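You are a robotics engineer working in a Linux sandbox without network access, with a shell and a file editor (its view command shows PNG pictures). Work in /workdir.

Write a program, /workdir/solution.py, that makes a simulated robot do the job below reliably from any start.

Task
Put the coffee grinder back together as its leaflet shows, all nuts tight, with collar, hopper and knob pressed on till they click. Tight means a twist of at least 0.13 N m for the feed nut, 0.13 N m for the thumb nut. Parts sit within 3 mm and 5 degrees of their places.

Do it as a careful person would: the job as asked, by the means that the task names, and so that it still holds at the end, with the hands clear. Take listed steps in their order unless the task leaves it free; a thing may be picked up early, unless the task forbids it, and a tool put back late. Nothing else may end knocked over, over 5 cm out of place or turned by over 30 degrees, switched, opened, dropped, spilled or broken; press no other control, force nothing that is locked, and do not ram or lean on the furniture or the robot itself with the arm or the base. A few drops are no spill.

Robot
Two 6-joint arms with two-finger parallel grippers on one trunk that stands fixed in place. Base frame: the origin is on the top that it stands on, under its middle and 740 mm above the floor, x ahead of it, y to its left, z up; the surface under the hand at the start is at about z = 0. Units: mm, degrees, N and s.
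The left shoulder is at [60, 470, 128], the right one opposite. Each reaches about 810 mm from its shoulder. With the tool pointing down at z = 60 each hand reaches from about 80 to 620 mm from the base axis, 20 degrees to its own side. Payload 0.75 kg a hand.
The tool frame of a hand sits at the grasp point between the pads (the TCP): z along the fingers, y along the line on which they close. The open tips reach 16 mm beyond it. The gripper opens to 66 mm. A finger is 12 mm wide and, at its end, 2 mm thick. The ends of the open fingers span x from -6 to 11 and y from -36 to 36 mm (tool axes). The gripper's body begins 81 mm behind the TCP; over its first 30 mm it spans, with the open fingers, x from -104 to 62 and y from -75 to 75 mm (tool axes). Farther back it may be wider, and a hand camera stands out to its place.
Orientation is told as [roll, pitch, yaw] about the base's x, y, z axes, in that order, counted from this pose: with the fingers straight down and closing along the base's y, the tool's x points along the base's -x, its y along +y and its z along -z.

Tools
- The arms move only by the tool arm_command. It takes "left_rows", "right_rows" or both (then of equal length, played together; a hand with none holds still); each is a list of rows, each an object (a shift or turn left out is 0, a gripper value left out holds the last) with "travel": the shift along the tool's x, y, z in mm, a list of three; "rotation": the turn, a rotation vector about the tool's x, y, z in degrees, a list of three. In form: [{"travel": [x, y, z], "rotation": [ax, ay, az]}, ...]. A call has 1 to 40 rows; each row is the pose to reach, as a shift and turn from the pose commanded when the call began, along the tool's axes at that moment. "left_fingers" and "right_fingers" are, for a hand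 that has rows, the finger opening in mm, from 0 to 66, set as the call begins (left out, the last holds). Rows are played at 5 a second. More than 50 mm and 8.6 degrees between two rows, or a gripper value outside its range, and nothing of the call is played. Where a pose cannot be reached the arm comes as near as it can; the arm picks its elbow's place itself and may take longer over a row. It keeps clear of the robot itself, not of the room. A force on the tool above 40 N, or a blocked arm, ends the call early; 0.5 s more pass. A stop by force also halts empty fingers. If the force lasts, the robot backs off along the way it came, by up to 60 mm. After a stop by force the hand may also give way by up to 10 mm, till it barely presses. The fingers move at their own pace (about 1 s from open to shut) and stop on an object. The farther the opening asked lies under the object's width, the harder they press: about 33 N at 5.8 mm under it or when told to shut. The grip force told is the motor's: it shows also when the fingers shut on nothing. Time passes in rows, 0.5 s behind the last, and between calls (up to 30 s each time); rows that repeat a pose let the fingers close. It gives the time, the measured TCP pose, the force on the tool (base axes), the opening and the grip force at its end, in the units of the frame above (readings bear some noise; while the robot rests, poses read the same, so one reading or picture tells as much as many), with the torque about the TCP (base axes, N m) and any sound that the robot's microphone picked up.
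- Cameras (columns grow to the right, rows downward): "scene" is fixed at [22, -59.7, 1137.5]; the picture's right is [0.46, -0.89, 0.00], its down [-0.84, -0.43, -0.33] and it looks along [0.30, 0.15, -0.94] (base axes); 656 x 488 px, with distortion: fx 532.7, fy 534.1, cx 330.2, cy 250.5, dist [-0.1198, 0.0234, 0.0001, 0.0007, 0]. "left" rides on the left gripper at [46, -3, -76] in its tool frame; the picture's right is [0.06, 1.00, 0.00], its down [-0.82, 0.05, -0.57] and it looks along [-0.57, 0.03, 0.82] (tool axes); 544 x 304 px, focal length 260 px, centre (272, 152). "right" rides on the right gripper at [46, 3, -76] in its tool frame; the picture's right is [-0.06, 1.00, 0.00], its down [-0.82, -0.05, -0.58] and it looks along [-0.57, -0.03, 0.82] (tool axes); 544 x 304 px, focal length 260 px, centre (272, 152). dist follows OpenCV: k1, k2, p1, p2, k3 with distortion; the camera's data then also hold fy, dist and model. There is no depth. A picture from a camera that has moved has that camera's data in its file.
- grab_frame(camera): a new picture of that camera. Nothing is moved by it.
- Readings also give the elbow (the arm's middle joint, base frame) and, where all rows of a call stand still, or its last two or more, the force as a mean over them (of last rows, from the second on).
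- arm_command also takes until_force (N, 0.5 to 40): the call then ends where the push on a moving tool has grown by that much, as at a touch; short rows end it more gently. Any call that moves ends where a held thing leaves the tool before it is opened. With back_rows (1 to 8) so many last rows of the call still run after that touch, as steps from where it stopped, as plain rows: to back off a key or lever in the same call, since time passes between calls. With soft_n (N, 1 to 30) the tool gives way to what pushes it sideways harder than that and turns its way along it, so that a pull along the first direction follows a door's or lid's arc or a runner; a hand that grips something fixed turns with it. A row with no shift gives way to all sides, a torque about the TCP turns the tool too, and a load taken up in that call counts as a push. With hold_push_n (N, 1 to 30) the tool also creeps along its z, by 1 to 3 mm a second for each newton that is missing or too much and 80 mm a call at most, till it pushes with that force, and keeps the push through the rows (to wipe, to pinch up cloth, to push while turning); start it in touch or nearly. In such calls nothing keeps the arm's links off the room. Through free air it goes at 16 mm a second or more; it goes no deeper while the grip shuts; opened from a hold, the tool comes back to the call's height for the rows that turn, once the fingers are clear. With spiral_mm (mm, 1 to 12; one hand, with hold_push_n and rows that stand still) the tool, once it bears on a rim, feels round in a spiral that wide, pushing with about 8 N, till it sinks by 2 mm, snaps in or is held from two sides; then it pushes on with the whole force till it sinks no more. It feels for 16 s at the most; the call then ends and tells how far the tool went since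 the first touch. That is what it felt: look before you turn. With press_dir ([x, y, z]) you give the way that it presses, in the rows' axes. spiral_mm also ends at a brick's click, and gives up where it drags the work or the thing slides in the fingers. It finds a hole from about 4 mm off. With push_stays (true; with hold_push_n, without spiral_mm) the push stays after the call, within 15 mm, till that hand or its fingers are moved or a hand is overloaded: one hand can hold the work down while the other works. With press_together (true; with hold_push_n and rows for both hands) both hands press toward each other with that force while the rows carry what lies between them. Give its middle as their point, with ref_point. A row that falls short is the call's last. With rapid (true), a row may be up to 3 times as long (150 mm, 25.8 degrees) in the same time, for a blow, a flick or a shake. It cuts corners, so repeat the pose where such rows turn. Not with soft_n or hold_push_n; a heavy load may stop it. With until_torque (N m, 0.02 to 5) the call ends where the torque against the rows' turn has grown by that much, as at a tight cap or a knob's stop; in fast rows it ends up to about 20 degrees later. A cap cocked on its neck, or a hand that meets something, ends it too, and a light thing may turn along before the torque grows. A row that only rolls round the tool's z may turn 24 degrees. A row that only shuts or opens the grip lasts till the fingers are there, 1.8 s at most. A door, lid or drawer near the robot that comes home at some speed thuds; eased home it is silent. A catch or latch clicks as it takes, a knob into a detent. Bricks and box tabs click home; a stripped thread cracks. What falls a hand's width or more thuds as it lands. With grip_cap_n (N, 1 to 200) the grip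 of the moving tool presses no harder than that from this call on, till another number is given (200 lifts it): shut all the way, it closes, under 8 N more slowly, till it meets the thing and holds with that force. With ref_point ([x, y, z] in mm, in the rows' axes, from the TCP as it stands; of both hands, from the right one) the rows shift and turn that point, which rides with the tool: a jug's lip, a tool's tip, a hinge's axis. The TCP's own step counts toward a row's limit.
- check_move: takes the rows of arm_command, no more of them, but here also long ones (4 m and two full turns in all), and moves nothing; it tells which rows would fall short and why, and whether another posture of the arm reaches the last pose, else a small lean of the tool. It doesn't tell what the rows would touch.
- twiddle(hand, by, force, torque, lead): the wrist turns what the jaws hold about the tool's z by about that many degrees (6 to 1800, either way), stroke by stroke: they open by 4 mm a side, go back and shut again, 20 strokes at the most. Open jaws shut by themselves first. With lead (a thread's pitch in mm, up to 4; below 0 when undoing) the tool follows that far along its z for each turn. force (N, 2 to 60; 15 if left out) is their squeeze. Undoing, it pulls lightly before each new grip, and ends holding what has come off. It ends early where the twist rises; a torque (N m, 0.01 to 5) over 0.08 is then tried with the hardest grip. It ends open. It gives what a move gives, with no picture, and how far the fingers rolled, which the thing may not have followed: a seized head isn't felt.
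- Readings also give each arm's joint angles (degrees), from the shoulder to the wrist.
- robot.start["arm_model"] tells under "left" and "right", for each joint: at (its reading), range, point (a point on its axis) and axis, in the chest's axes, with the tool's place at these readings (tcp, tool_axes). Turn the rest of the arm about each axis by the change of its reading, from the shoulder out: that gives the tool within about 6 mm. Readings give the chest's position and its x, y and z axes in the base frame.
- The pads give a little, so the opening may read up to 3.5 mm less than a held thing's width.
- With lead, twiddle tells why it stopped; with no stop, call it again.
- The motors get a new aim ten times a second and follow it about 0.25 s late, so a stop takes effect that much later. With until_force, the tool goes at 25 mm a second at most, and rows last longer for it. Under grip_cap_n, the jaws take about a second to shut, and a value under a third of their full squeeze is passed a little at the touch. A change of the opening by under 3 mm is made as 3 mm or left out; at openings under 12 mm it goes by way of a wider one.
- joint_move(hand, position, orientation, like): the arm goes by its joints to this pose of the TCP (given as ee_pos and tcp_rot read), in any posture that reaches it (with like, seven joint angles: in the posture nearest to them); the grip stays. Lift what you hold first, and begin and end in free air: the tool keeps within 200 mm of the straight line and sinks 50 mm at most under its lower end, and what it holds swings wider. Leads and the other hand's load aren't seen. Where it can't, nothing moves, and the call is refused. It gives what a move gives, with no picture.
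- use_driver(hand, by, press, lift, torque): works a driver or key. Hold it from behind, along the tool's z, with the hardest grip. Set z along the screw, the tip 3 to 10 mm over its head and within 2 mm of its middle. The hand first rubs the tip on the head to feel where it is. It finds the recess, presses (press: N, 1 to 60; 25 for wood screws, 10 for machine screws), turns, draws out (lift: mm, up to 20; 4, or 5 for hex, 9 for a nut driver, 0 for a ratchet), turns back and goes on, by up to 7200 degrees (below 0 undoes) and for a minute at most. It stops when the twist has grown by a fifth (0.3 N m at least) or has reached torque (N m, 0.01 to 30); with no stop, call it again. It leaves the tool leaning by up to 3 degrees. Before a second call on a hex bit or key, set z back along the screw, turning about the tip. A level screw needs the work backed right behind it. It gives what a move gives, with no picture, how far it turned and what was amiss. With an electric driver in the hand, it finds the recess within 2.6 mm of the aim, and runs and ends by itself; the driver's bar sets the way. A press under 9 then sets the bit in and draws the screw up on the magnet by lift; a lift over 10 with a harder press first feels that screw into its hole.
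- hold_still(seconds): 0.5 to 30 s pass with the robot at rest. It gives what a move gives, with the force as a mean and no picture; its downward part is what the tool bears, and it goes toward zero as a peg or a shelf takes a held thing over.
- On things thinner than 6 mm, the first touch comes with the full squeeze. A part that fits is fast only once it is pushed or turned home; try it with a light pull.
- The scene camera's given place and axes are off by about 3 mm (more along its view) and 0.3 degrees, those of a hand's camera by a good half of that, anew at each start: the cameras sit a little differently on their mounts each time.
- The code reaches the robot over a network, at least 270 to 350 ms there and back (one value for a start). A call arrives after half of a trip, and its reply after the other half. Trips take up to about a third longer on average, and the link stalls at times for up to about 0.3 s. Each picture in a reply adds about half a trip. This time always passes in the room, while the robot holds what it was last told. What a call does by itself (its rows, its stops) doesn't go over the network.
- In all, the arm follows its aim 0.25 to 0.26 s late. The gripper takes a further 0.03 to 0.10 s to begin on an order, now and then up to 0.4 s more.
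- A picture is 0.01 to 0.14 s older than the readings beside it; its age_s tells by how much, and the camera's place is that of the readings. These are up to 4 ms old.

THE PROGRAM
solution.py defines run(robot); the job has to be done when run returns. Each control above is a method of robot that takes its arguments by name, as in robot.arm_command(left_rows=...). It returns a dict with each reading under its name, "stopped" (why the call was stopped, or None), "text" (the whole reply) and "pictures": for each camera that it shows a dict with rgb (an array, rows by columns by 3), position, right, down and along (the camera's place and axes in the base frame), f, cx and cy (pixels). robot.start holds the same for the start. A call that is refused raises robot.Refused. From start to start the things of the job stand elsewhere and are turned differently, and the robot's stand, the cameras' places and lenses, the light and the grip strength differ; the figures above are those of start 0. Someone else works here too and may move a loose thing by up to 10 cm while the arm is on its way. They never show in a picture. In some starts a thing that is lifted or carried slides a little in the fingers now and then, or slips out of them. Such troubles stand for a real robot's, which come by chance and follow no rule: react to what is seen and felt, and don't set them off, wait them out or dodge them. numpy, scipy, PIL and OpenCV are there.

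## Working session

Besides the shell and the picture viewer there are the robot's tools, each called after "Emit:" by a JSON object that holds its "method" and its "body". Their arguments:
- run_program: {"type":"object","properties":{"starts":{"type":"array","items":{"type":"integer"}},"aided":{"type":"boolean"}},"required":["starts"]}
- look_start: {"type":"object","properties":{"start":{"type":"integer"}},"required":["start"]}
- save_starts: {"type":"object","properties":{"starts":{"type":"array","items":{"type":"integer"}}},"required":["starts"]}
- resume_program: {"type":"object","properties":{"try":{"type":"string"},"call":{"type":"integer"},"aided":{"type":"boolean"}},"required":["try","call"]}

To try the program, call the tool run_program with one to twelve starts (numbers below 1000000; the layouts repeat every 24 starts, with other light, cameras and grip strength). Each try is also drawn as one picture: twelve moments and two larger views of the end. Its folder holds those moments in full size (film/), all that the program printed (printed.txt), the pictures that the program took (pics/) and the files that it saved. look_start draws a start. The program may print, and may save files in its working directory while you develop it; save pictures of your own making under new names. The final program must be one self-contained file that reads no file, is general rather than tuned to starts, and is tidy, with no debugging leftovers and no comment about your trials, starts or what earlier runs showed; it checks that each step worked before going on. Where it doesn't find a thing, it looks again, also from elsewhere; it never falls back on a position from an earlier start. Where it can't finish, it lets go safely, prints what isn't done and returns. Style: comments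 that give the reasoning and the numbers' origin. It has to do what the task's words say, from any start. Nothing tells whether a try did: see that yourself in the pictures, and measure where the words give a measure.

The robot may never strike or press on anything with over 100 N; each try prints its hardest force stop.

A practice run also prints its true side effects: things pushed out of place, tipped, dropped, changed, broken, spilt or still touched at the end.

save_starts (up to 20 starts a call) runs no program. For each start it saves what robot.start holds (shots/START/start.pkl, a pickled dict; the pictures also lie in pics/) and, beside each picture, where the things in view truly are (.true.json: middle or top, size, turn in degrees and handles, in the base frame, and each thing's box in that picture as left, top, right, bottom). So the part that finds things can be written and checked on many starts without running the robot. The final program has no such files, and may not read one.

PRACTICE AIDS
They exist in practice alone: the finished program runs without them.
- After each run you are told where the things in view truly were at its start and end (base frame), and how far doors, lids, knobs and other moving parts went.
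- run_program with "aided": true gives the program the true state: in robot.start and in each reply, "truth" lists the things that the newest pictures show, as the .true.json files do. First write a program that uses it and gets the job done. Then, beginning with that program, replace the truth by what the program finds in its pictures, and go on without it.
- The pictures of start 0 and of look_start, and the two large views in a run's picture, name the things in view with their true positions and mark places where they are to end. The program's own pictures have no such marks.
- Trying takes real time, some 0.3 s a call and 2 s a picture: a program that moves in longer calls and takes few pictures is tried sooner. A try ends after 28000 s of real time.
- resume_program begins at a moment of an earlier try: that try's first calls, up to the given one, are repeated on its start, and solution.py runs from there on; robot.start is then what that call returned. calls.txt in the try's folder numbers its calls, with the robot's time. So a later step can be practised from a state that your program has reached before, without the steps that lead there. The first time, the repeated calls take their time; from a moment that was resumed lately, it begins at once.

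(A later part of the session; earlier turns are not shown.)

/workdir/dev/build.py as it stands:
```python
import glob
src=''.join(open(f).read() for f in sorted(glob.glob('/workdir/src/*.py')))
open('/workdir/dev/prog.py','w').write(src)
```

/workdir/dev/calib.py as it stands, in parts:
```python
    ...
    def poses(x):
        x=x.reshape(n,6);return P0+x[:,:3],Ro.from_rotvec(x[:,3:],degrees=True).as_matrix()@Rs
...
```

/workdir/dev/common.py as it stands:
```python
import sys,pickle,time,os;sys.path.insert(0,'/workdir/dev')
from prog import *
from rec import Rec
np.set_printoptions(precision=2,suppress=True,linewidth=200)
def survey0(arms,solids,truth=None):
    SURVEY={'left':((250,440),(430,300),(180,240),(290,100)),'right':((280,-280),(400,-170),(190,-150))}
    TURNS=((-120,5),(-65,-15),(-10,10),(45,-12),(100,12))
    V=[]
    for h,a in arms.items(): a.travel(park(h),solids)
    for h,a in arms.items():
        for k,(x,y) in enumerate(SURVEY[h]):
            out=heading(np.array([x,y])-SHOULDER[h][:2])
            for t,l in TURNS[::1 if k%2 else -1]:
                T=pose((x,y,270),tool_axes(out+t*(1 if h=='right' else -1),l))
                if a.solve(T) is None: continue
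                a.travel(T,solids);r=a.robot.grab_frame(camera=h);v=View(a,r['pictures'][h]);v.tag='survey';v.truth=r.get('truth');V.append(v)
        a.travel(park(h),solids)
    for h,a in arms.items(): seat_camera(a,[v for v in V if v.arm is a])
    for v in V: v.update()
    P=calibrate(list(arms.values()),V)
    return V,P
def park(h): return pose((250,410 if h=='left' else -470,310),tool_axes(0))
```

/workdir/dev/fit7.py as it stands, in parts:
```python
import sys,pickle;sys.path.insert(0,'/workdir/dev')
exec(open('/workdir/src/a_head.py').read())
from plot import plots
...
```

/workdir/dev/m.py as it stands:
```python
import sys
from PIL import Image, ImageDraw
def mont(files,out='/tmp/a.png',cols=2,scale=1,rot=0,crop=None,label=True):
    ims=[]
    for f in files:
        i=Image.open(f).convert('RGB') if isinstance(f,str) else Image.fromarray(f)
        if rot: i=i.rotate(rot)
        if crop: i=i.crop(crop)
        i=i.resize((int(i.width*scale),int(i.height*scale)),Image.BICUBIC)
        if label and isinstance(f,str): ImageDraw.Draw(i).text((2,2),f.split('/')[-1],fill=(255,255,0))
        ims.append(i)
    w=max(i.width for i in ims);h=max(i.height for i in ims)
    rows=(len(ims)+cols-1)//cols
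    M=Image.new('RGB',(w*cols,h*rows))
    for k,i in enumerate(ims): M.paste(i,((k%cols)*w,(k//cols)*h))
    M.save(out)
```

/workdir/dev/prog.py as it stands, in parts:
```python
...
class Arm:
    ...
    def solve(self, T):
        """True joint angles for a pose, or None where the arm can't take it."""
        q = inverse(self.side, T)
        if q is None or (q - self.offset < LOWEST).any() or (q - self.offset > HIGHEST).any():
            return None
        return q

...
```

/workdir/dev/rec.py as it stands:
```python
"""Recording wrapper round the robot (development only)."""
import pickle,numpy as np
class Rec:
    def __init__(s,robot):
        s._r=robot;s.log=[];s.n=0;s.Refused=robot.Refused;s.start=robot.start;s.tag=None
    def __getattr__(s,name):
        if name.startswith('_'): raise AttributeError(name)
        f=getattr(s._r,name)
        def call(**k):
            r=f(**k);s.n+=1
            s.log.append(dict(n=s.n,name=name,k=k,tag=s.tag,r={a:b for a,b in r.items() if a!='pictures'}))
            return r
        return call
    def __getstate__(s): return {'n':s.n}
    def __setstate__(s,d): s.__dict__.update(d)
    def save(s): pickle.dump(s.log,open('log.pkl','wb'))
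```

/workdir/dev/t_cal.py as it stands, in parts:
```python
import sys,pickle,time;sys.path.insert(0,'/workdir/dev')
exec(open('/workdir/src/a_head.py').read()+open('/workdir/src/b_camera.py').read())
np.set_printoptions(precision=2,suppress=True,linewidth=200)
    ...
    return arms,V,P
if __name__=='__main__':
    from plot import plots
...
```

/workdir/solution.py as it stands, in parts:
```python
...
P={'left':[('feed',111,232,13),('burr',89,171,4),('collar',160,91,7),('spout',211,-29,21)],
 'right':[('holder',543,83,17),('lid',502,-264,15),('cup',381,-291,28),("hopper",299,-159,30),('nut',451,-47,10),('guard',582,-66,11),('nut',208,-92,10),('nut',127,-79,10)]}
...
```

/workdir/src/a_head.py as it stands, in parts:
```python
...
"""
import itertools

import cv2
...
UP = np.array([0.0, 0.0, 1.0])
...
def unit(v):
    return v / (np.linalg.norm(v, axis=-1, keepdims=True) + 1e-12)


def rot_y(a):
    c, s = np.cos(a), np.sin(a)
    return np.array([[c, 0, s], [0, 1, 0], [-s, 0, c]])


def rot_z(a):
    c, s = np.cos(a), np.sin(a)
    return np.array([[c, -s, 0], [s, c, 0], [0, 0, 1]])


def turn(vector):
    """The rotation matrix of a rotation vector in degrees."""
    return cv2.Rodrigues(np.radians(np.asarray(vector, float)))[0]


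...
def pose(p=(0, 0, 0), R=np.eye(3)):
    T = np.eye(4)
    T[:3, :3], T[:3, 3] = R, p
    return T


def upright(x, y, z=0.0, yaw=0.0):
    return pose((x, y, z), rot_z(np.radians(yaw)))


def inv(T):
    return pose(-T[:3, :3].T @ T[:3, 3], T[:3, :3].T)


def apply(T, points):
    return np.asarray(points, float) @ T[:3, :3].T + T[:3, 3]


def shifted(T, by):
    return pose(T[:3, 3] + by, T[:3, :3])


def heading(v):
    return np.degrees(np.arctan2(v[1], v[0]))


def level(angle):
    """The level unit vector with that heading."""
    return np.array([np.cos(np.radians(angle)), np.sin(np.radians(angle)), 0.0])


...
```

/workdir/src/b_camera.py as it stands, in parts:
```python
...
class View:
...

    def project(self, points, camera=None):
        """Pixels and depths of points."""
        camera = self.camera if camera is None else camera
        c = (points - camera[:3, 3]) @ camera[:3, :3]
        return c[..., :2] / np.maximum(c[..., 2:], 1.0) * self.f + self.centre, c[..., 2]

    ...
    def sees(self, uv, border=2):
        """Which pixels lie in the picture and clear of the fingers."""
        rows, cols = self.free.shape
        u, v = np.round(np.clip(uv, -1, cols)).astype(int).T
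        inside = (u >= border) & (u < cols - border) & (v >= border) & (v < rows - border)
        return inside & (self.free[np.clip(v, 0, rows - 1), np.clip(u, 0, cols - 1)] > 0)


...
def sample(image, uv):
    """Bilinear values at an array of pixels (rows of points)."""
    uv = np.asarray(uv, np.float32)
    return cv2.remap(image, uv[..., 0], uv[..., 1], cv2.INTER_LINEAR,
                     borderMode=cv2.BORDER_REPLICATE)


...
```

View /tmp/a.png

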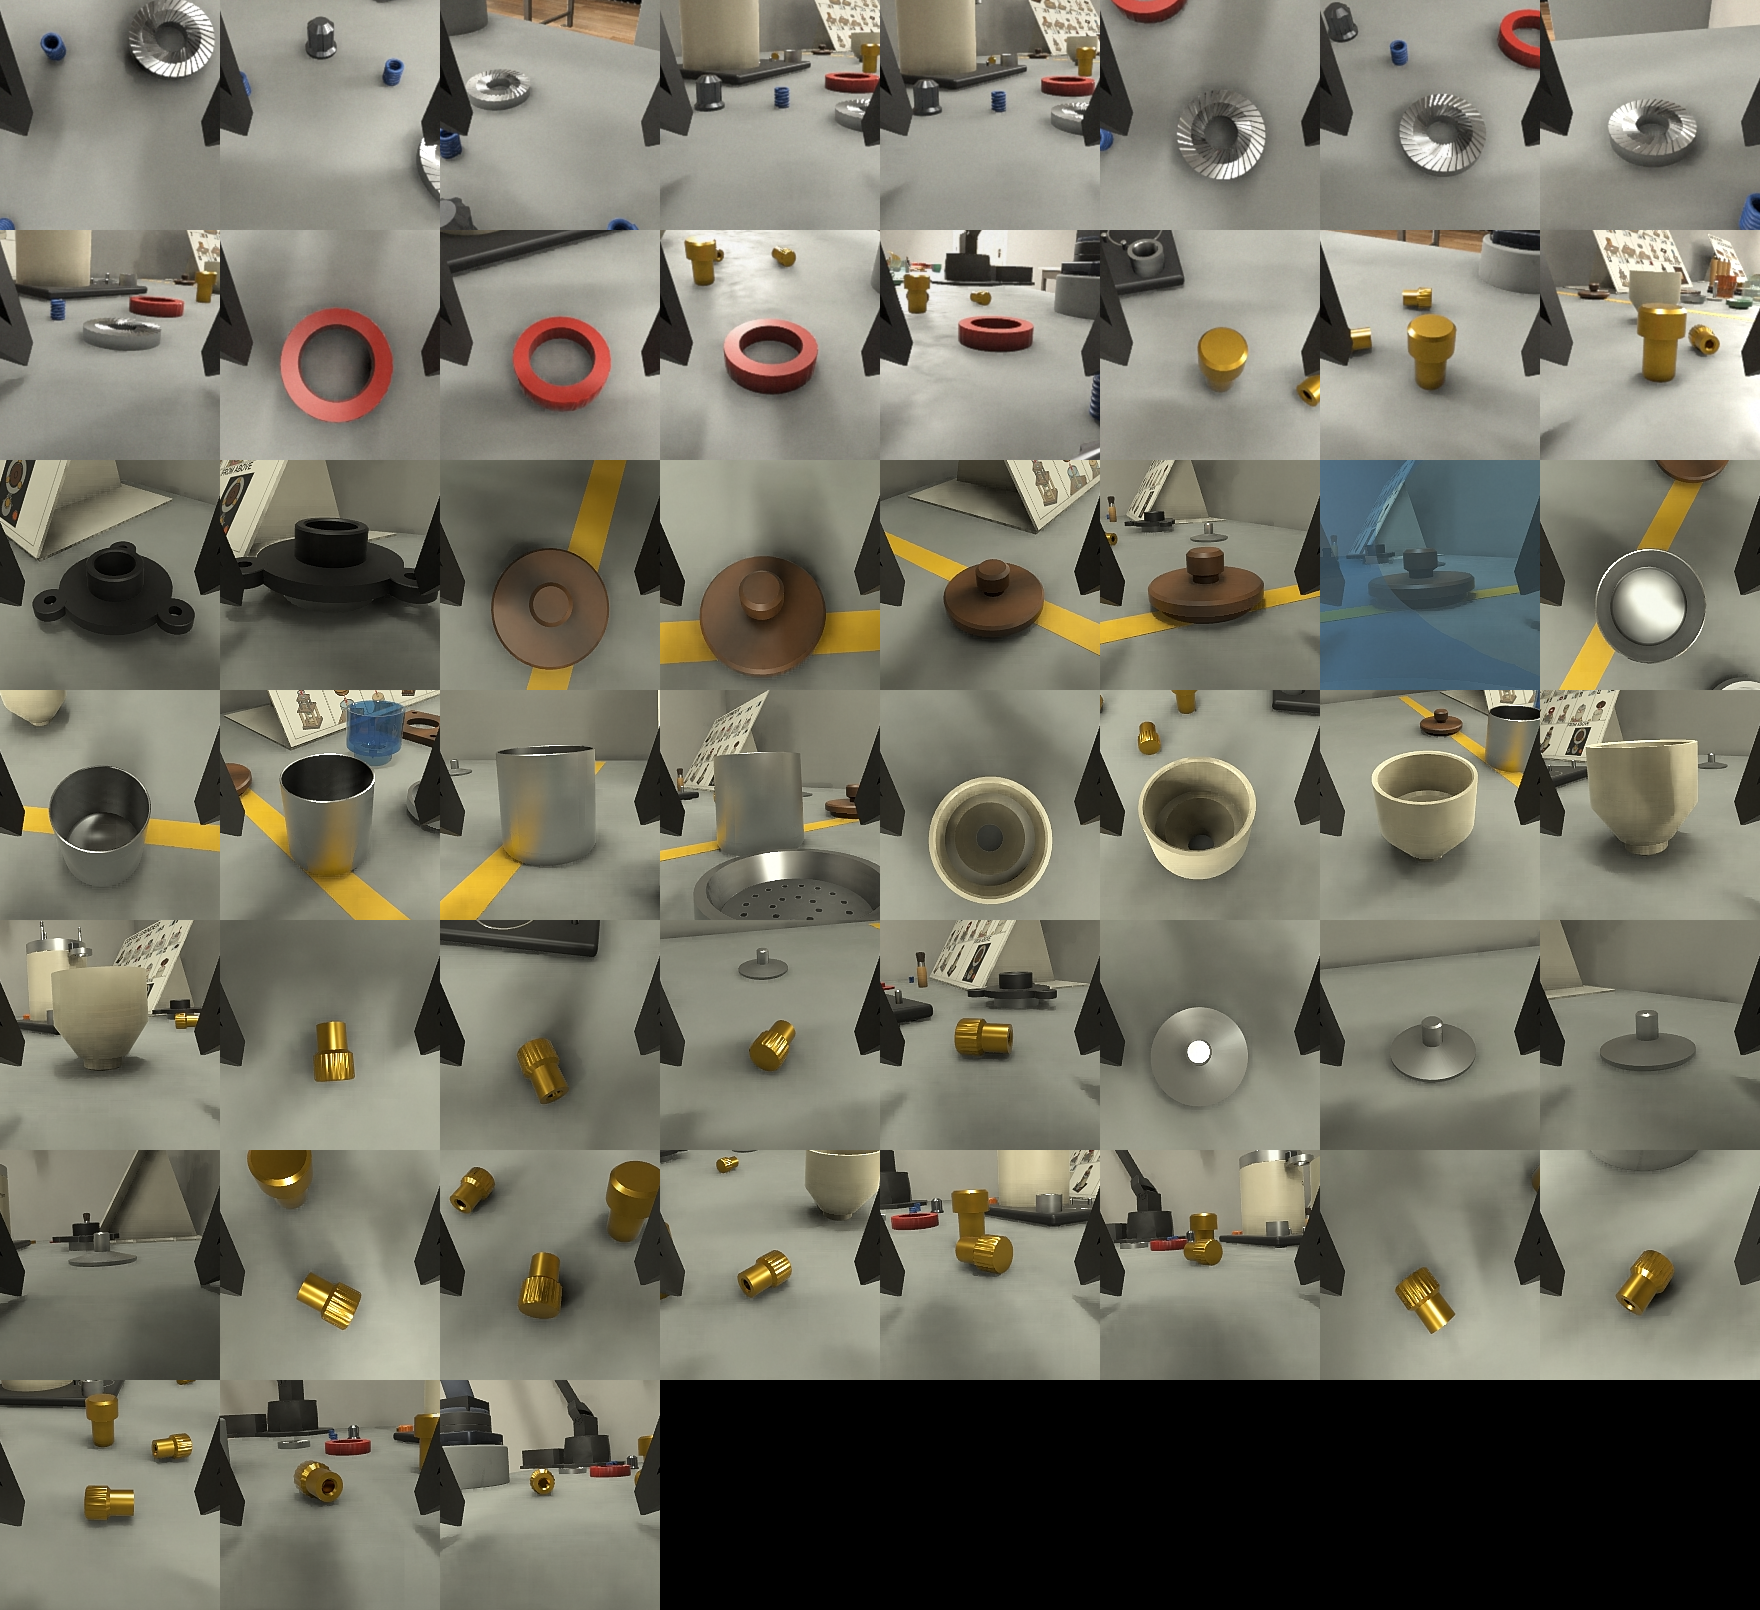

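View /tmp/b.png

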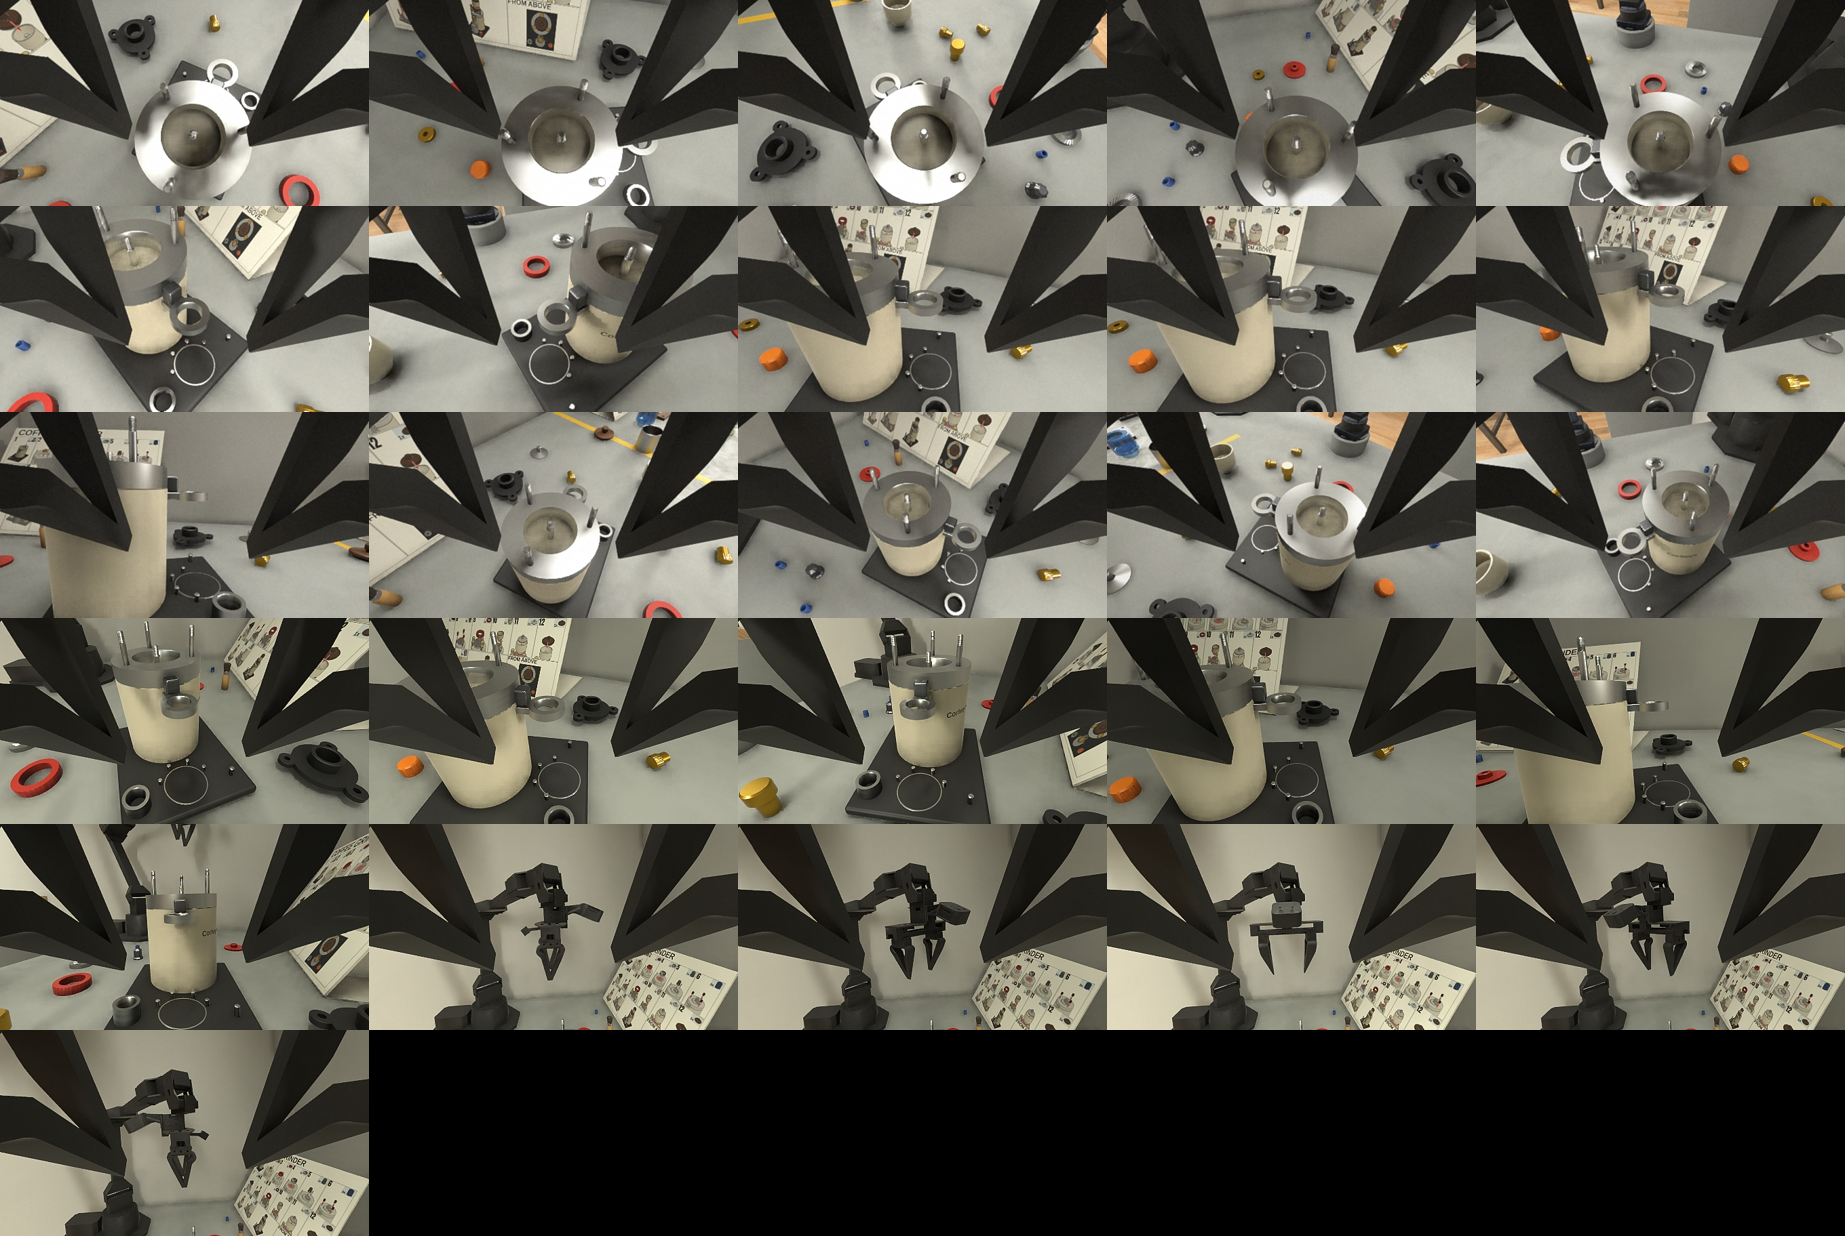

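```bash
cd /workdir; cat > src/e_shape.py <<'E'

# -------------------------------------------------------------------- shapes


class Shape:
    """Turned pieces, each (x, y, outline): the outline's corners are (radius, height),
    counter-clockwise. Straight edges, each a pair of ends, may be added."""

    def __init__(self, *pieces, lines=()):
        self.pieces, self.lines = pieces, tuple(lines)
        faces, points, tangents, outward = [], [], [], []
        for x, y, outline in pieces:
            a = np.array(outline, float)
            b = np.roll(a, -1, axis=0)
            normals = unit((b - a)[:, ::-1] * [1, -1])
            faces += [(x, y, *p, *q, *n) for p, q, n in zip(a, b, normals) if p[0] or q[0]]
            for (radius, z), n in zip(a, unit(normals + np.roll(normals, 1, axis=0))):
                if radius:
                    t = np.linspace(0, 2 * np.pi, int(12 + 1.5 * radius), endpoint=False)
                    out = np.column_stack([np.cos(t), np.sin(t), 0 * t])
                    points.append([x, y, z] + radius * out)
                    tangents.append(np.cross(UP, out))
                    outward.append(n[0] * out + n[1] * UP)
        for a, b in np.array(self.lines, float).reshape(-1, 2, 3):
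            t = np.linspace(0.08, 0.92, 2 + int(np.linalg.norm(b - a) / 7))
            points.append(a + np.outer(t, b - a))
            tangents.append(np.tile(unit(b - a), (len(t), 1)))
            outward.append(np.tile(UP, (len(t), 1)))
        self.faces = np.array(faces)
        self.rims = tuple(np.vstack(rows) for rows in (points, tangents, outward))
        self.radius = np.hypot(*self.rims[0][:, :2].T).max()
        self.height = self.rims[0][:, 2].max()

    def hits(self, starts, ends):
        """For each segment, the share of its length at which it first meets the shape
        (inf where it doesn't)."""
        x, y, r0, z0, r1, z1 = self.faces[:, :6].T
        # Every face is a cone; a flat one is given a hundredth of a millimetre of height.
        rise = np.where(z1 == z0, 0.01, z1 - z0)
        slope = (r1 - r0) / rise
        starts = np.broadcast_to(starts, np.shape(ends))
        px, py, pz = starts[:, :1] - x, starts[:, 1:2] - y, starts[:, 2:] - z0
        dx, dy, dz = (ends - starts).T[:, :, None]
        r, dr = r0 + slope * pz, slope * dz
        a, b = dx ** 2 + dy ** 2 - dr ** 2, px * dx + py * dy - r * dr
        first = np.full(a.shape, np.inf)
        with np.errstate(invalid="ignore", divide="ignore"):
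            root = np.sqrt(b ** 2 - a * (px ** 2 + py ** 2 - r ** 2))
            for t in ((-b - root) / a, (-b + root) / a):
                share = (pz + t * dz) / rise
                first = np.where((t > 0) & (t < 1) & (share >= 0) & (share <= 1) & (t < first),
                                 t, first)
        return first.min(1)

    def edges(self, eye):
        """Points and directions of the edges that show from there: rims and silhouettes."""
        points, tangents, outward = ([rows] for rows in self.rims)
        for x, y, r0, z0, r1, z1, nr, nz in self.faces[self.faces[:, 6] > 0.3]:
            # The silhouette lies where the face's normal is square to the line of sight.
            c = (r0 - nz * (eye[2] - z0) / nr) / np.hypot(eye[0] - x, eye[1] - y)
            count = int(np.hypot(r1 - r0, z1 - z0) ** 0.7 / 1.5)
            if abs(c) < 1 and count:
                t = (np.arange(count)[:, None] + 0.5) / count
                for side in (-1, 1):
                    out = level(heading(eye[:2] - [x, y]) + side * np.degrees(np.arccos(c)))
                    along = (r1 - r0) * out + (z1 - z0) * UP
                    points.append([x, y, z0] + r0 * out + t * along)
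                    tangents.append(np.tile(unit(along), (count, 1)))
                    outward.append(np.tile(nr * out + nz * UP, (count, 1)))
        points, tangents, outward = map(np.vstack, (points, tangents, outward))
        shows = np.isinf(self.hits(eye, points + 0.2 * outward))
        return points[shows], tangents[shows]


def rod(radius, bottom, top):
    return [(0, bottom), (radius, bottom), (radius, top), (0, top)]


def ring(bore, radius, bottom, top):
    return [(bore, bottom), (radius, bottom), (radius, top), (bore, top)]


# ------------------------------------------------------- shapes in pictures


def outline_in(view, shape, T, screens=()):
    """A posed shape's visible edge points, their pixels and their normals there.

    screens are other (shape, pose) that may stand in the way.
    """
    points, tangents = shape.edges(apply(inv(T), view.eye))
    points, tangents = apply(T, points), tangents @ T[:3, :3].T
    uv, depth = view.project(points)
    keep = (depth > 30) & view.sees(uv)
    for other, at in screens:
        if keep.any():
            back = inv(at)
            near = points[keep] + 0.5 * unit(view.eye - points[keep])
            keep[keep] = np.isinf(other.hits(apply(back, view.eye), apply(back, near)))
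    points, uv = points[keep], uv[keep]
    along = view.project(points + 0.1 * tangents[keep])[0] - uv
    return points, uv, unit(along[:, ::-1] * [-1, 1])


def nearest_edges(view, uv, normal, reach):
    """How far along each normal the picture's edge lies, and how clear it is (0 to 1)."""
    steps = np.arange(-reach - 1, reach + 1.01, 0.5)
    across = uv[:, None] + normal[:, None] * steps[:, None]
    tangent = normal[:, None, ::-1] * [-1, 1]
    colours = sum(sample(view.smooth, across + k * tangent) for k in (-1.2, 0, 1.2)) / 3
    slope = np.linalg.norm(colours[:, 2:] - colours[:, :-2], axis=2)
    # Grain makes slopes of 2 or so; a clear edge has 6 and more, and more in bright light.
    clear = slope ** 2 / (slope ** 2 + (4 + 0.025 * colours[:, 1:-1].mean(2)) ** 2)
    peak = (slope[:, 1:-1] >= slope[:, :-2]) & (slope[:, 1:-1] > slope[:, 2:])
    merit = peak * (clear * slope ** 0.3)[:, 1:-1] * np.exp(-(steps[2:-2] / reach) ** 2)
    rows, k = np.arange(len(uv)), merit.argmax(1) + 1
    before, top, after = slope[rows, k - 1], slope[rows, k], slope[rows, k + 1]
    fine = np.clip((after - before) / (4 * np.maximum(2 * top - before - after, 1e-6)), -0.3, 0.3)
    return steps[k + 1] + fine, clear[rows, k] * (merit.max(1) > 0)


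def fit(shape, T, views, spread, screens=(), axes=np.eye(3), reaches=(4, 3, 2, 1.5, 1.5)):
    """Move a shape from pose T till its edges lie on those of the pictures.

    spread is how far it may be off, in shifts (mm) and turns (degrees) along axes.
    Returns the pose, the share of its edges that were found, and the error left in each
    of these six.
    """
    spread = np.maximum(spread, 1e-3)
    x, start, share, H = np.zeros(6), T, 0.0, np.diag(spread ** -2.0)
    for reach in reaches:
        rows = []
        for view in views:
            points, uv, normal = outline_in(view, shape, T, screens)
            if len(uv):
                miss, clear = nearest_edges(view, uv, normal, reach)
                pull = np.column_stack([((view.project(points + 0.1 * axis)[0] - uv)
                                         * normal).sum(1) / 0.1 for axis in axes.T])
                twist = np.radians(np.cross((points - T[:3, 3]) @ axes, pull))
                rows.append(np.column_stack([pull, twist, miss, clear]))
        if not rows:
            break
        rows = np.vstack(rows)
        J, miss, clear = rows[:, :6], rows[:, 6], rows[:, 7]
        step = np.zeros(6)
        for _ in range(4):
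            # Neighbouring points err alike, so each counts as if a whole pixel unsure.
            weight = clear / (1 + ((miss - J @ step) / (0.4 * reach)) ** 2)
            H = J.T @ (J * weight[:, None]) + np.diag(spread ** -2.0)
            step = np.linalg.solve(H, J.T @ (weight * miss) - x / spread ** 2)
        x += step
        T = pose(start[:3, 3] + axes @ x[:3], turn(axes @ x[3:]) @ start[:3, :3])
        share = np.mean(clear * (np.abs(miss - J @ step) < 0.9))
    return T, share, np.sqrt(np.diag(np.linalg.inv(H)))
E
python - <<'E'
p='/workdir/src/b_camera.py';s=open(p).read()
s=s.replace('''    def project(self, points, camera=None):''','''    @functools.cached_property
    def smooth(self):
        return cv2.GaussianBlur(self.rgb.astype(np.float32), (0, 0), 0.6)

    def project(self, points, camera=None):''')
open(p,'w').write(s)
p='/workdir/src/a_head.py';s=open(p).read()
s=s.replace("import itertools\n","import functools\nimport itertools\n");open(p,'w').write(s)
E
cat > dev/show.py <<'E'
from common import *
from m import mont
def overlay(v,items,size=260,pad=1.25,screens=(),draw=True,centre=None,half=None):
    """crop round the first item, zoomed, upright"""
    sh,T=items[0]
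    uv=v.project(apply(T,sh.rims[0]))[0];c=(uv.max(0)+uv.min(0))/2 if centre is None else np.array(centre,float);h=half or np.ptp(uv,axis=0).max()/2*pad+3
    k=size/2/h;M=np.array([[-k,0,size/2+k*c[0]],[0,-k,size/2+k*c[1]]])
    im=cv2.warpAffine(v.rgb,M,(size,size),flags=cv2.INTER_CUBIC)
    m=im.mean()
    if m<90: im=(255*(im/255.)**0.65).astype(np.uint8)
    if draw:
      for (sh,T),col in zip(items,[(0,255,0),(255,0,255),(0,255,255)]*9):
        _,uv,n=outline_in(v,sh,T,screens)
        for p in uv@M[:,:2].T+M[:,2]: cv2.circle(im,tuple(np.round(p*8).astype(int)),7,col,-1,cv2.LINE_AA,3)
    return im
def load(run): return pickle.load(open(f'/workdir/runs/{run}/views.pkl','rb'))
E
cat > dev/dims.py <<'E'
from show import *
a13,V13,_=load('013_start5');a14,V14,_=load('014_start5')
def tagged(V,t): return [v for v in V if v.tag==t]
def lying(x,y,yaw,r=10,mid=13.5):
    R=rot_z(np.radians(yaw))@rot_y(np.pi/2);return pose(np.array([x,y,r])-mid*R[:,2],R)
# name: (views, pose, params, builder)
PARTS={
'washer':(tagged(V13,'washer')[2:]+tagged(V13,'carrier')[3:]+tagged(V13,'brush')[1:2],upright(328,441),dict(b=4,r=13,h=8),lambda b,r,h:[(0,0,ring(b,r,0,h))]),
'carrier':(tagged(V13,'carrier'),upright(395,370),dict(b=4,r=26,h=4,u=8,t=12.5),lambda b,r,h,u,t:[(0,0,[(b,0),(r,0),(r,h),(u,h),(u,t),(b,t)])]),
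'spring':(tagged(V13,'spring'),upright(463,476),dict(b=3.8,r=6,h=15),lambda b,r,h:[(0,0,ring(b,r,0,h))]),
'brush':(tagged(V13,'brush'),upright(472,348),dict(r=8,h=40,f=6.5,g=48,u=9,t=67),lambda r,h,f,g,u,t:[(0,0,[(0,0),(r,0),(r,h-3),(f,h),(f,g),(u,t),(0,t)])]),
'knob':(tagged(V13,'knob'),upright(291,252),dict(r=13,h=18,u=11,t=20),lambda r,h,u,t:[(0,0,[(0,0),(r,0),(r,h),(u,t),(0,t)])]),
'feed':([v for v in tagged(V14,'feed')+tagged(V14,'burr')],upright(186,237),dict(f=11,g=3,r=9,h=19,u=4,t=25),lambda f,g,r,h,u,t:[(0,0,[(0,0),(f,0),(f,g),(r,g),(r,h),(u,t),(0,t)])]),
'burr':(tagged(V14,'burr'),upright(89,171),dict(b=9,r=24,h=8,i=5),lambda b,r,h,i:[(0,0,[(b,0),(r,0),(r,h),(b,i)])]),
'collar':(tagged(V14,'collar'),upright(160,91),dict(b=18,r=27,h=13),lambda b,r,h:[(0,0,ring(b,r,0,h))]),
'spout':(tagged(V14,'spout')+tagged(V14,'nut')[4:],upright(211,-29),dict(s=9.5,h=26,r=14,t=42,c=1.5),lambda s,h,r,t,c:[(0,0,[(0,0),(s,0),(s,h),(r,h),(r,t-c),(r-c,t),(0,t)])]),
'lid':(tagged(V14,'lid')[:4],upright(502,-264),dict(p=24,a=5,r=30.5,h=10,s=6,g=17,k=10,t=29),lambda p,a,r,h,s,g,k,t:[(0,0,[(0,0),(p,0),(p,a),(r,a),(r,h),(s,h+2),(s,g),(k,g),(k,t),(0,t)])]),
'cup':(tagged(V14,'cup'),upright(381,-291),dict(f=26,r=27,h=55,b=25.5),lambda f,r,h,b:[(0,0,[(0,0),(f,0),(r,h),(b,h),(f-r+b,2),(0,2)])]),
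'hopper':(tagged(V14,'hopper'),upright(299,-159),dict(n=11,a=10,w=28,g=32,r=29,h=60,b=26),lambda n,a,w,g,r,h,b:[(0,0,[(7,0),(n,0),(n,a),(w,g),(r,h),(b,h),(w-r+b,g+1),(7,a+1)])]),
'guard':(tagged(V14,'guard'),upright(582,-66),dict(r=25.5,h=2,k=5,g=9,t=22),lambda r,h,k,g,t:[(0,0,[(0,0),(r,0),(r,h),(k,g),(k,t),(0,t)])]),
'nut':(tagged(V14,'nut')[:4],lying(451,-47,141),dict(b=3,s=7.5,h=13,r=10,t=27),lambda b,s,h,r,t:[(0,0,[(b,0),(s,0),(s,h),(r,h),(r,t),(0,t),(0,10),(b,10)])]),
'holder':(tagged(V14,'holder')+[v for v in tagged(V14,'base')],upright(542,84,0,-45),dict(u=24,a=10,r=34,g=18,n=17,h=21,t=34.5,b=11,e=43,er=9,eb=3.7,e0=10,e1=16),lambda u,a,r,g,n,h,t,b,e,er,eb,e0,e1:[(0,0,[(b,0),(u,0),(u,a),(r,a),(r,g),(n,h),(n,t),(b,t)])]+[(*(e*level(k))[:2],ring(eb,er,e0,e1)) for k in(0,120,240)]),
}
def measure(views,T,par,build,prior=2.0,free=(5,5,0.01,0,0,0),screens=(),lines=None,reaches=(5,4,3,2,2,1.5,1.5,1.5),per=0.4):
    """dims + common pose + a small shift per view"""
    names=list(par);p=np.array([par[k] for k in names],float);p0=p.copy();mk=lambda p:Shape(*build(*p),lines=lines(*p) if lines else ())
    T=fit(mk(p),T,views,free,screens,reaches=(8,6,4,3))[0];D=np.zeros((len(views),3))
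    for reach in reaches:
        sh=mk(p);rows=[]
        for i,v in enumerate(views):
            Tv=shifted(T,D[i]);P,uv,n=outline_in(v,sh,Tv,screens)
            if not len(uv): continue
            miss,cl=nearest_edges(v,uv,n,reach);pull=np.column_stack([((v.project(P+.1*a)[0]-uv)*n).sum(1)/.1 for a in np.eye(3)])
            J=np.zeros((len(uv),len(p)+4+3*len(views)))
            for k in range(len(p)):
                q=p.copy();q[k]+=0.02;P2,uv2,_=outline_in(v,mk(q),Tv,screens)
                if not len(P2): continue
                d=np.linalg.norm(P[:,None]-P2[None],axis=2);j=d.argmin(1);J[:,k]=((uv2[j]-uv)*n).sum(1)/.02*(d.min(1)<.08)
            J[:,len(p):len(p)+3]=pull;J[:,len(p)+3]=np.radians(np.cross(P-T[:3,3],pull))[:,2];J[:,len(p)+4+3*i:len(p)+7+3*i]=pull
            rows.append(np.column_stack([J,miss,cl]))
        R=np.vstack(rows);J,miss,cl=R[:,:-2],R[:,-2],R[:,-1]
        sp=np.r_[np.full(len(p),prior),free[0],free[1],max(free[2],1e-3),max(free[5],1e-3),np.full(D.size,per)];x0=np.r_[p-p0,0,0,T[2,3]*0,0,D.ravel()];st=np.zeros(len(sp))
        for _ in range(4):
            w=cl/(1+((miss-J@st)/(.4*reach))**2)*3;H=J.T@(J*w[:,None])+np.diag(sp**-2.);st=np.linalg.solve(H,J.T@(w*miss)-x0/sp**2)
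        p+=st[:len(p)];T=pose(T[:3,3]+st[len(p):len(p)+3],rot_z(np.radians(st[len(p)+3]))@T[:3,:3]);D+=st[len(p)+4:].reshape(-1,3)
    sd=np.sqrt(np.diag(np.linalg.inv(H)))
    print(' '.join(f'{k}={a:.1f}'+('?' if s>.5 else '') for k,a,s in zip(names,p,sd)),'| at',T[:3,3],'D',D.std(0))
    return mk(p),T,D
if __name__=='__main__':
    ims=[]
    for name in sys.argv[1:]:
        views,T,par,build=PARTS[name];sh=Shape(*build(**par))
        views=[v for v in views if len(outline_in(v,sh,T)[0])>.6*len(sh.edges(apply(inv(T),v.eye))[0])]
        views=sorted(views,key=lambda v:np.linalg.norm(v.eye-T[:3,3]))[:5]
        print(name,end=' ');sh,T,D=measure(views,T,par,build,free=(5,5,.3,0,0,20 if name in('nut','holder') else 0))
        ims+=[overlay(v,[(sh,shifted(T,d))],size=300) for v,d in zip(views,D)]+[np.zeros((300,300,3),np.uint8)]*(5-len(views))
    mont(ims,cols=5)
E
python dev/build.py; cd dev; python dims.py washer carrier spring brush knob
```

```text
washer b=5.3 r=12.8 h=8.1 | at [328.97 442.37   0.84] D [0.48 0.12 0.03]
carrier b=4.1 r=26.0 h=3.6 u=8.1 t=12.3 | at [400.52 365.14   1.67] D [0.44 0.16 0.08]
spring b=4.6 r=5.3 h=14.8 | at [460.95 475.61   2.21] D [0.44 0.21 0.13]
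brush r=8.8 h=39.1 f=7.0 g=47.5 u=8.1 t=65.3 | at [477.42 342.56   2.54] D [0.15 0.4  0.29]
knob r=12.9 h=16.6 u=11.1 t=19.0 | at [289.58 256.83   0.18] D [0.19 0.12 0.13]
```

View /tmp/a.png

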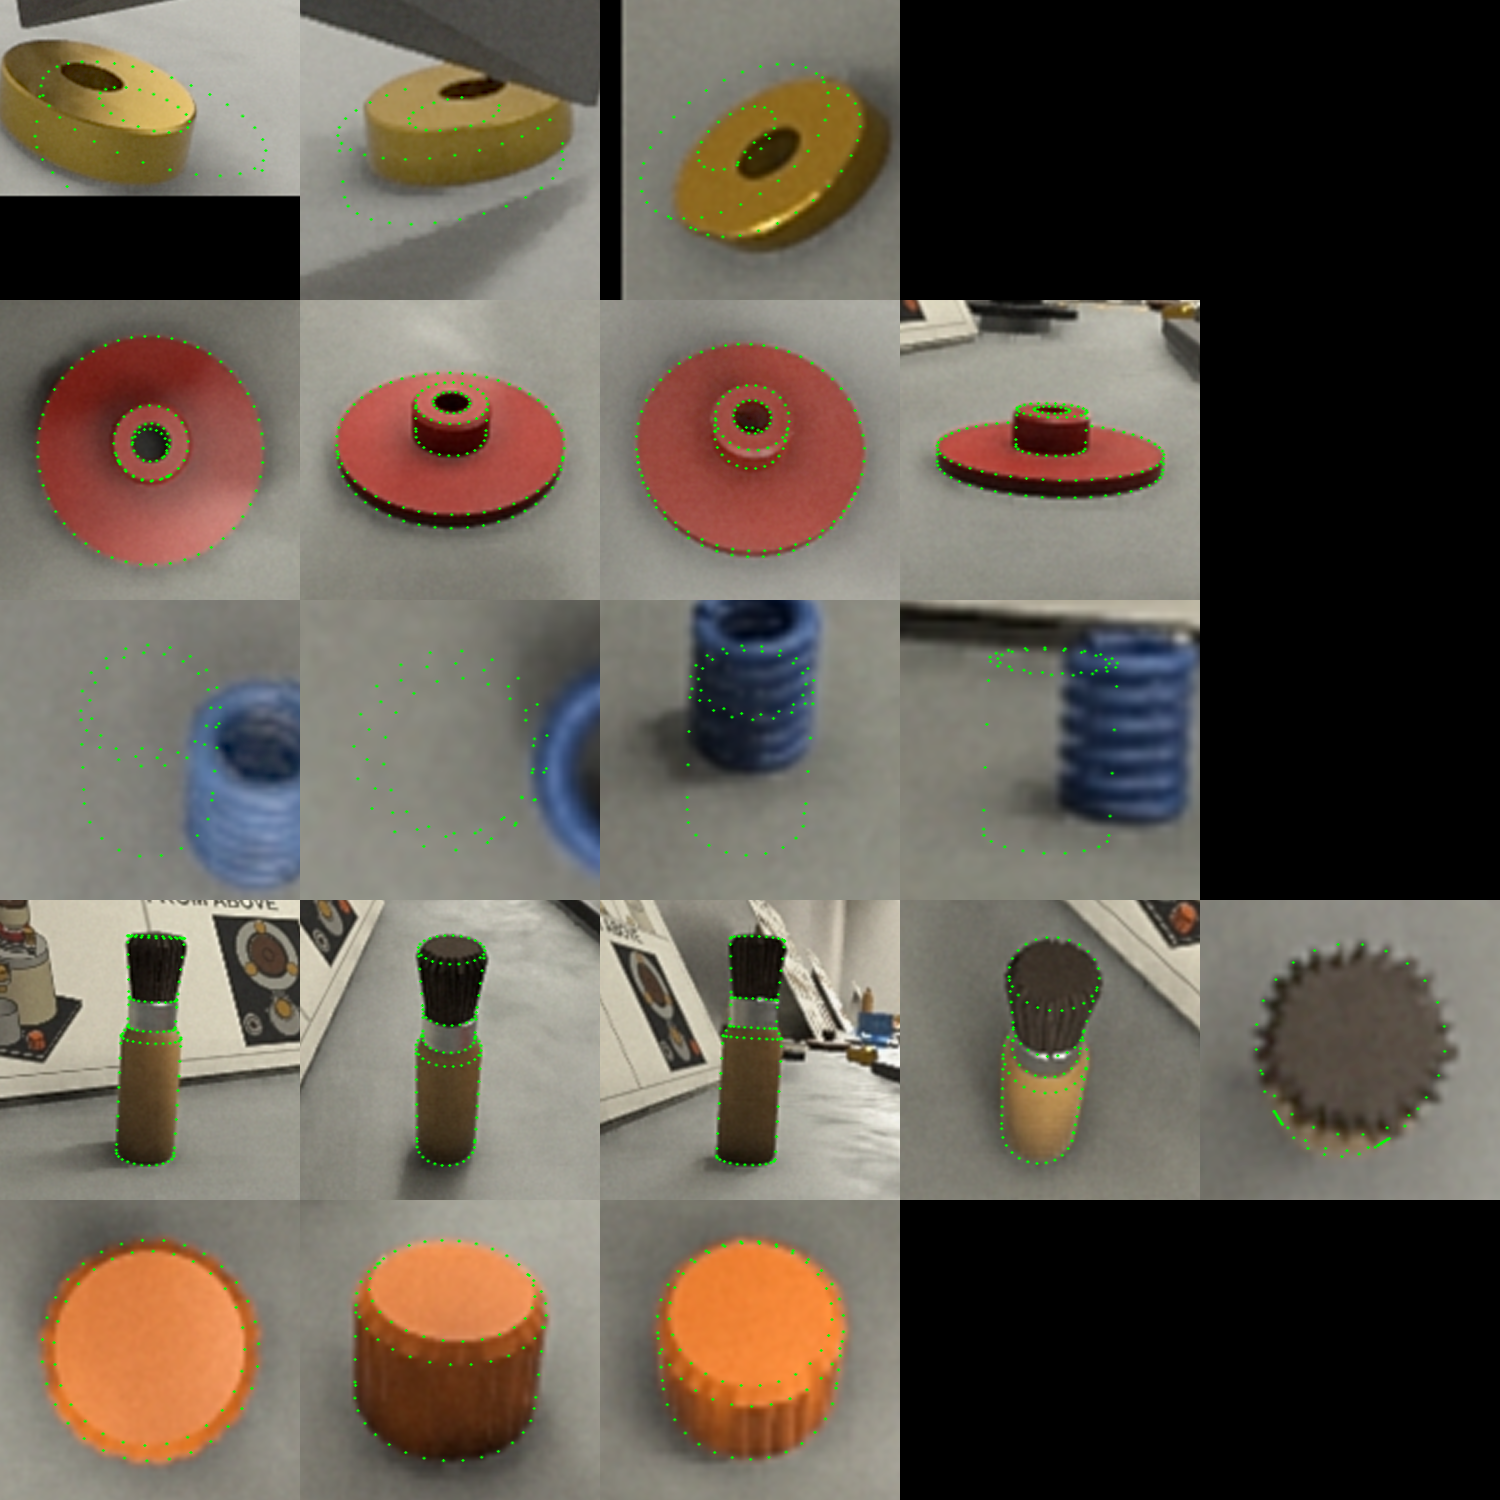

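```bash
cd /workdir; python - <<'E'
p='/workdir/src/b_camera.py';s=open(p).read()
s=s.replace('''    def project(self, points, camera=None):''','''    @functools.cached_property
    def grain(self):
        """Each pixel's edge direction, with its angle doubled, as long as the edge is clear."""
        gx, gy = (cv2.Sobel(self.smooth, -1, *d, scale=1 / 8) for d in ((1, 0), (0, 1)))
        xx, yy, xy = (cv2.GaussianBlur((a * b).sum(2), (0, 0), 0.7)
                      for a, b in ((gx, gx), (gy, gy), (gx, gy)))
        floor = (3 + 0.025 * self.smooth.mean(2)) ** 2
        return np.dstack([xx - yy, 2 * xy]) * (self.free / (xx + yy + floor))[..., None]

    def project(self, points, camera=None):''')
open(p,'w').write(s)
p='/workdir/src/e_shape.py';s=open(p).read()
s=s.replace('''def nearest_edges(''','''def agreement(view, shape, T, shifts, screens=()):
    """For each shift of a posed shape, how many of its edge points lie on a like-turned
    edge of the picture (clutter cancels out), and how many there are."""
    points, uv, normal = outline_in(view, shape, T, screens)
    if not len(uv):
        return np.zeros(len(shifts)), 0
    doubled = np.column_stack([normal[:, 0] ** 2 - normal[:, 1] ** 2, 2 * normal.prod(1)])
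    found = sample(view.grain, view.project(points + shifts[:, None])[0])
    return np.einsum("spk,pk->s", found, doubled), len(uv)


def grid(reach, step, axes=np.eye(3)[:2]):
    """Shifts that fill a disc in the plane of two axes."""
    ticks = np.arange(-(reach // step), reach // step + 1) * step
    flat = np.array([(a, b) for a in ticks for b in ticks if np.hypot(a, b) <= reach])
    return flat @ axes


def search(shape, poses, views, shifts, screens=()):
    """Of these poses, each with these shifts, the one that agrees best, and its score."""
    best = -np.inf, poses[0]
    for T in poses:
        sums, counts = zip(*(agreement(view, shape, T, shifts, screens) for view in views))
        scores = sum(sums) / (sum(counts) + 10)
        best = max(best, (scores.max(), shifted(T, shifts[scores.argmax()])), key=lambda b: b[0])
    return best[1], best[0]


def nearest_edges(''')
open(p,'w').write(s)
p='/workdir/dev/dims.py';s=open(p).read()
s=s.replace("    T=fit(mk(p),T,views,free,screens,reaches=(8,6,4,3))[0];","    T0=T;T=search(mk(p),[pose(T[:3,3]+UP,rot_z(np.radians(a))@T[:3,:3]) for a in (np.arange(0,360,10) if free[5]>10 else [0])],views,grid(12,1),screens)[0];T=fit(mk(p),T,views,free,screens)[0];")
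s=s.replace("'| at',T[:3,3],","'| at',T0[:2,3],T[:3,3]-T0[:3,3],")
s=s.replace("free=(5,5,.3,0,0,20","free=(5,5,2,0,0,20").replace("size=300","size=270").replace("np.zeros((300,300,3)","np.zeros((270,270,3)")
open(p,'w').write(s)
E
python dev/build.py; cd dev; python dims.py carrier brush knob; python dims.py washer spring feed burr collar spout; cp /tmp/a.png /tmp/b.png; python dims.py lid cup hopper guard nut holder
```

```text
carrier b=4.1 r=26.0 h=3.6 u=8.1 t=12.3 | at [395. 370.] [ 5.51 -4.85  1.69] D [0.44 0.16 0.09]
brush r=8.9 h=39.2 f=6.9 g=47.6 u=8.3 t=65.1 | at [472. 348.] [ 5.53 -5.93  2.41] D [0.28 0.44 0.25]
knob r=12.8 h=16.6 u=11.1 t=18.9 | at [291. 252.] [-1.43  4.85  0.29] D [0.2  0.1  0.12]
washer b=4.2 r=12.7 h=7.9 | at [328. 441.] [ 5.96 -4.49  1.33] D [0.28 0.31 0.06]
spring b=4.0 r=5.7 h=13.3 | at [463. 476.] [ 6.29 -5.71  3.02] D [0.23 0.31 0.14]
feed f=11.4 g=2.5 r=9.4 h=20.7 u=4.9 t=24.9 | at [186. 237.] [ 2.79 -4.06  0.7 ] D [0.09 0.1  0.12]
burr b=9.4 r=24.0 h=8.1 i=7.5 | at [ 89. 171.] [ 2.31 -3.16 -0.89] D [0.11 0.18 0.11]
collar b=18.3 r=26.6 h=12.3 | at [160.  91.] [ 2.28 -3.72  0.35] D [0.43 0.25 0.18]
spout s=9.4 h=25.1 r=13.9 t=40.9 c=2.0 | at [211. -29.] [ 1.26 -2.66  1.77] D [0.49 0.78 0.76]
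lid p=24.7 a=5.9 r=30.4 h=10.9 s=7.2 g=18.0 k=10.0 t=27.0 | at [ 502. -264.] [-1.15 -4.81  0.37] D [0.2  0.16 0.18]
cup f=26.6 r=26.1 h=54.9 b=26.0 | at [ 381. -291.] [-1.87 -3.75  0.32] D [0.5  0.29 0.45]
hopper n=12.2 a=5.2 w=29.4 g=26.1 r=28.5 h=58.1 b=26.8 | at [ 299. -159.] [-2.19 -3.96  2.14] D [0.41 0.54 0.68]
guard r=25.4 h=2.5 k=5.1 g=7.1 t=21.5 | at [582. -66.] [ 0.71 -5.32  1.51] D [0.23 0.23 0.14]
nut b=4.4 s=7.4 h=13.0 r=9.4 t=26.7 | at [461.49 -55.5 ] [ 1.01 -4.47  1.16] D [0.24 0.19 0.15]
holder u=22.3 a=11.4 r=35.7 g=18.3 n=17.8 h=18.5 t=33.3 b=12.8 e=43.8 er=9.8 eb=3.7 e0=10.5 e1=15.9 | at [542.  84.] [ -4.14 -12.12   2.47] D [0.53 0.65 0.32]
```

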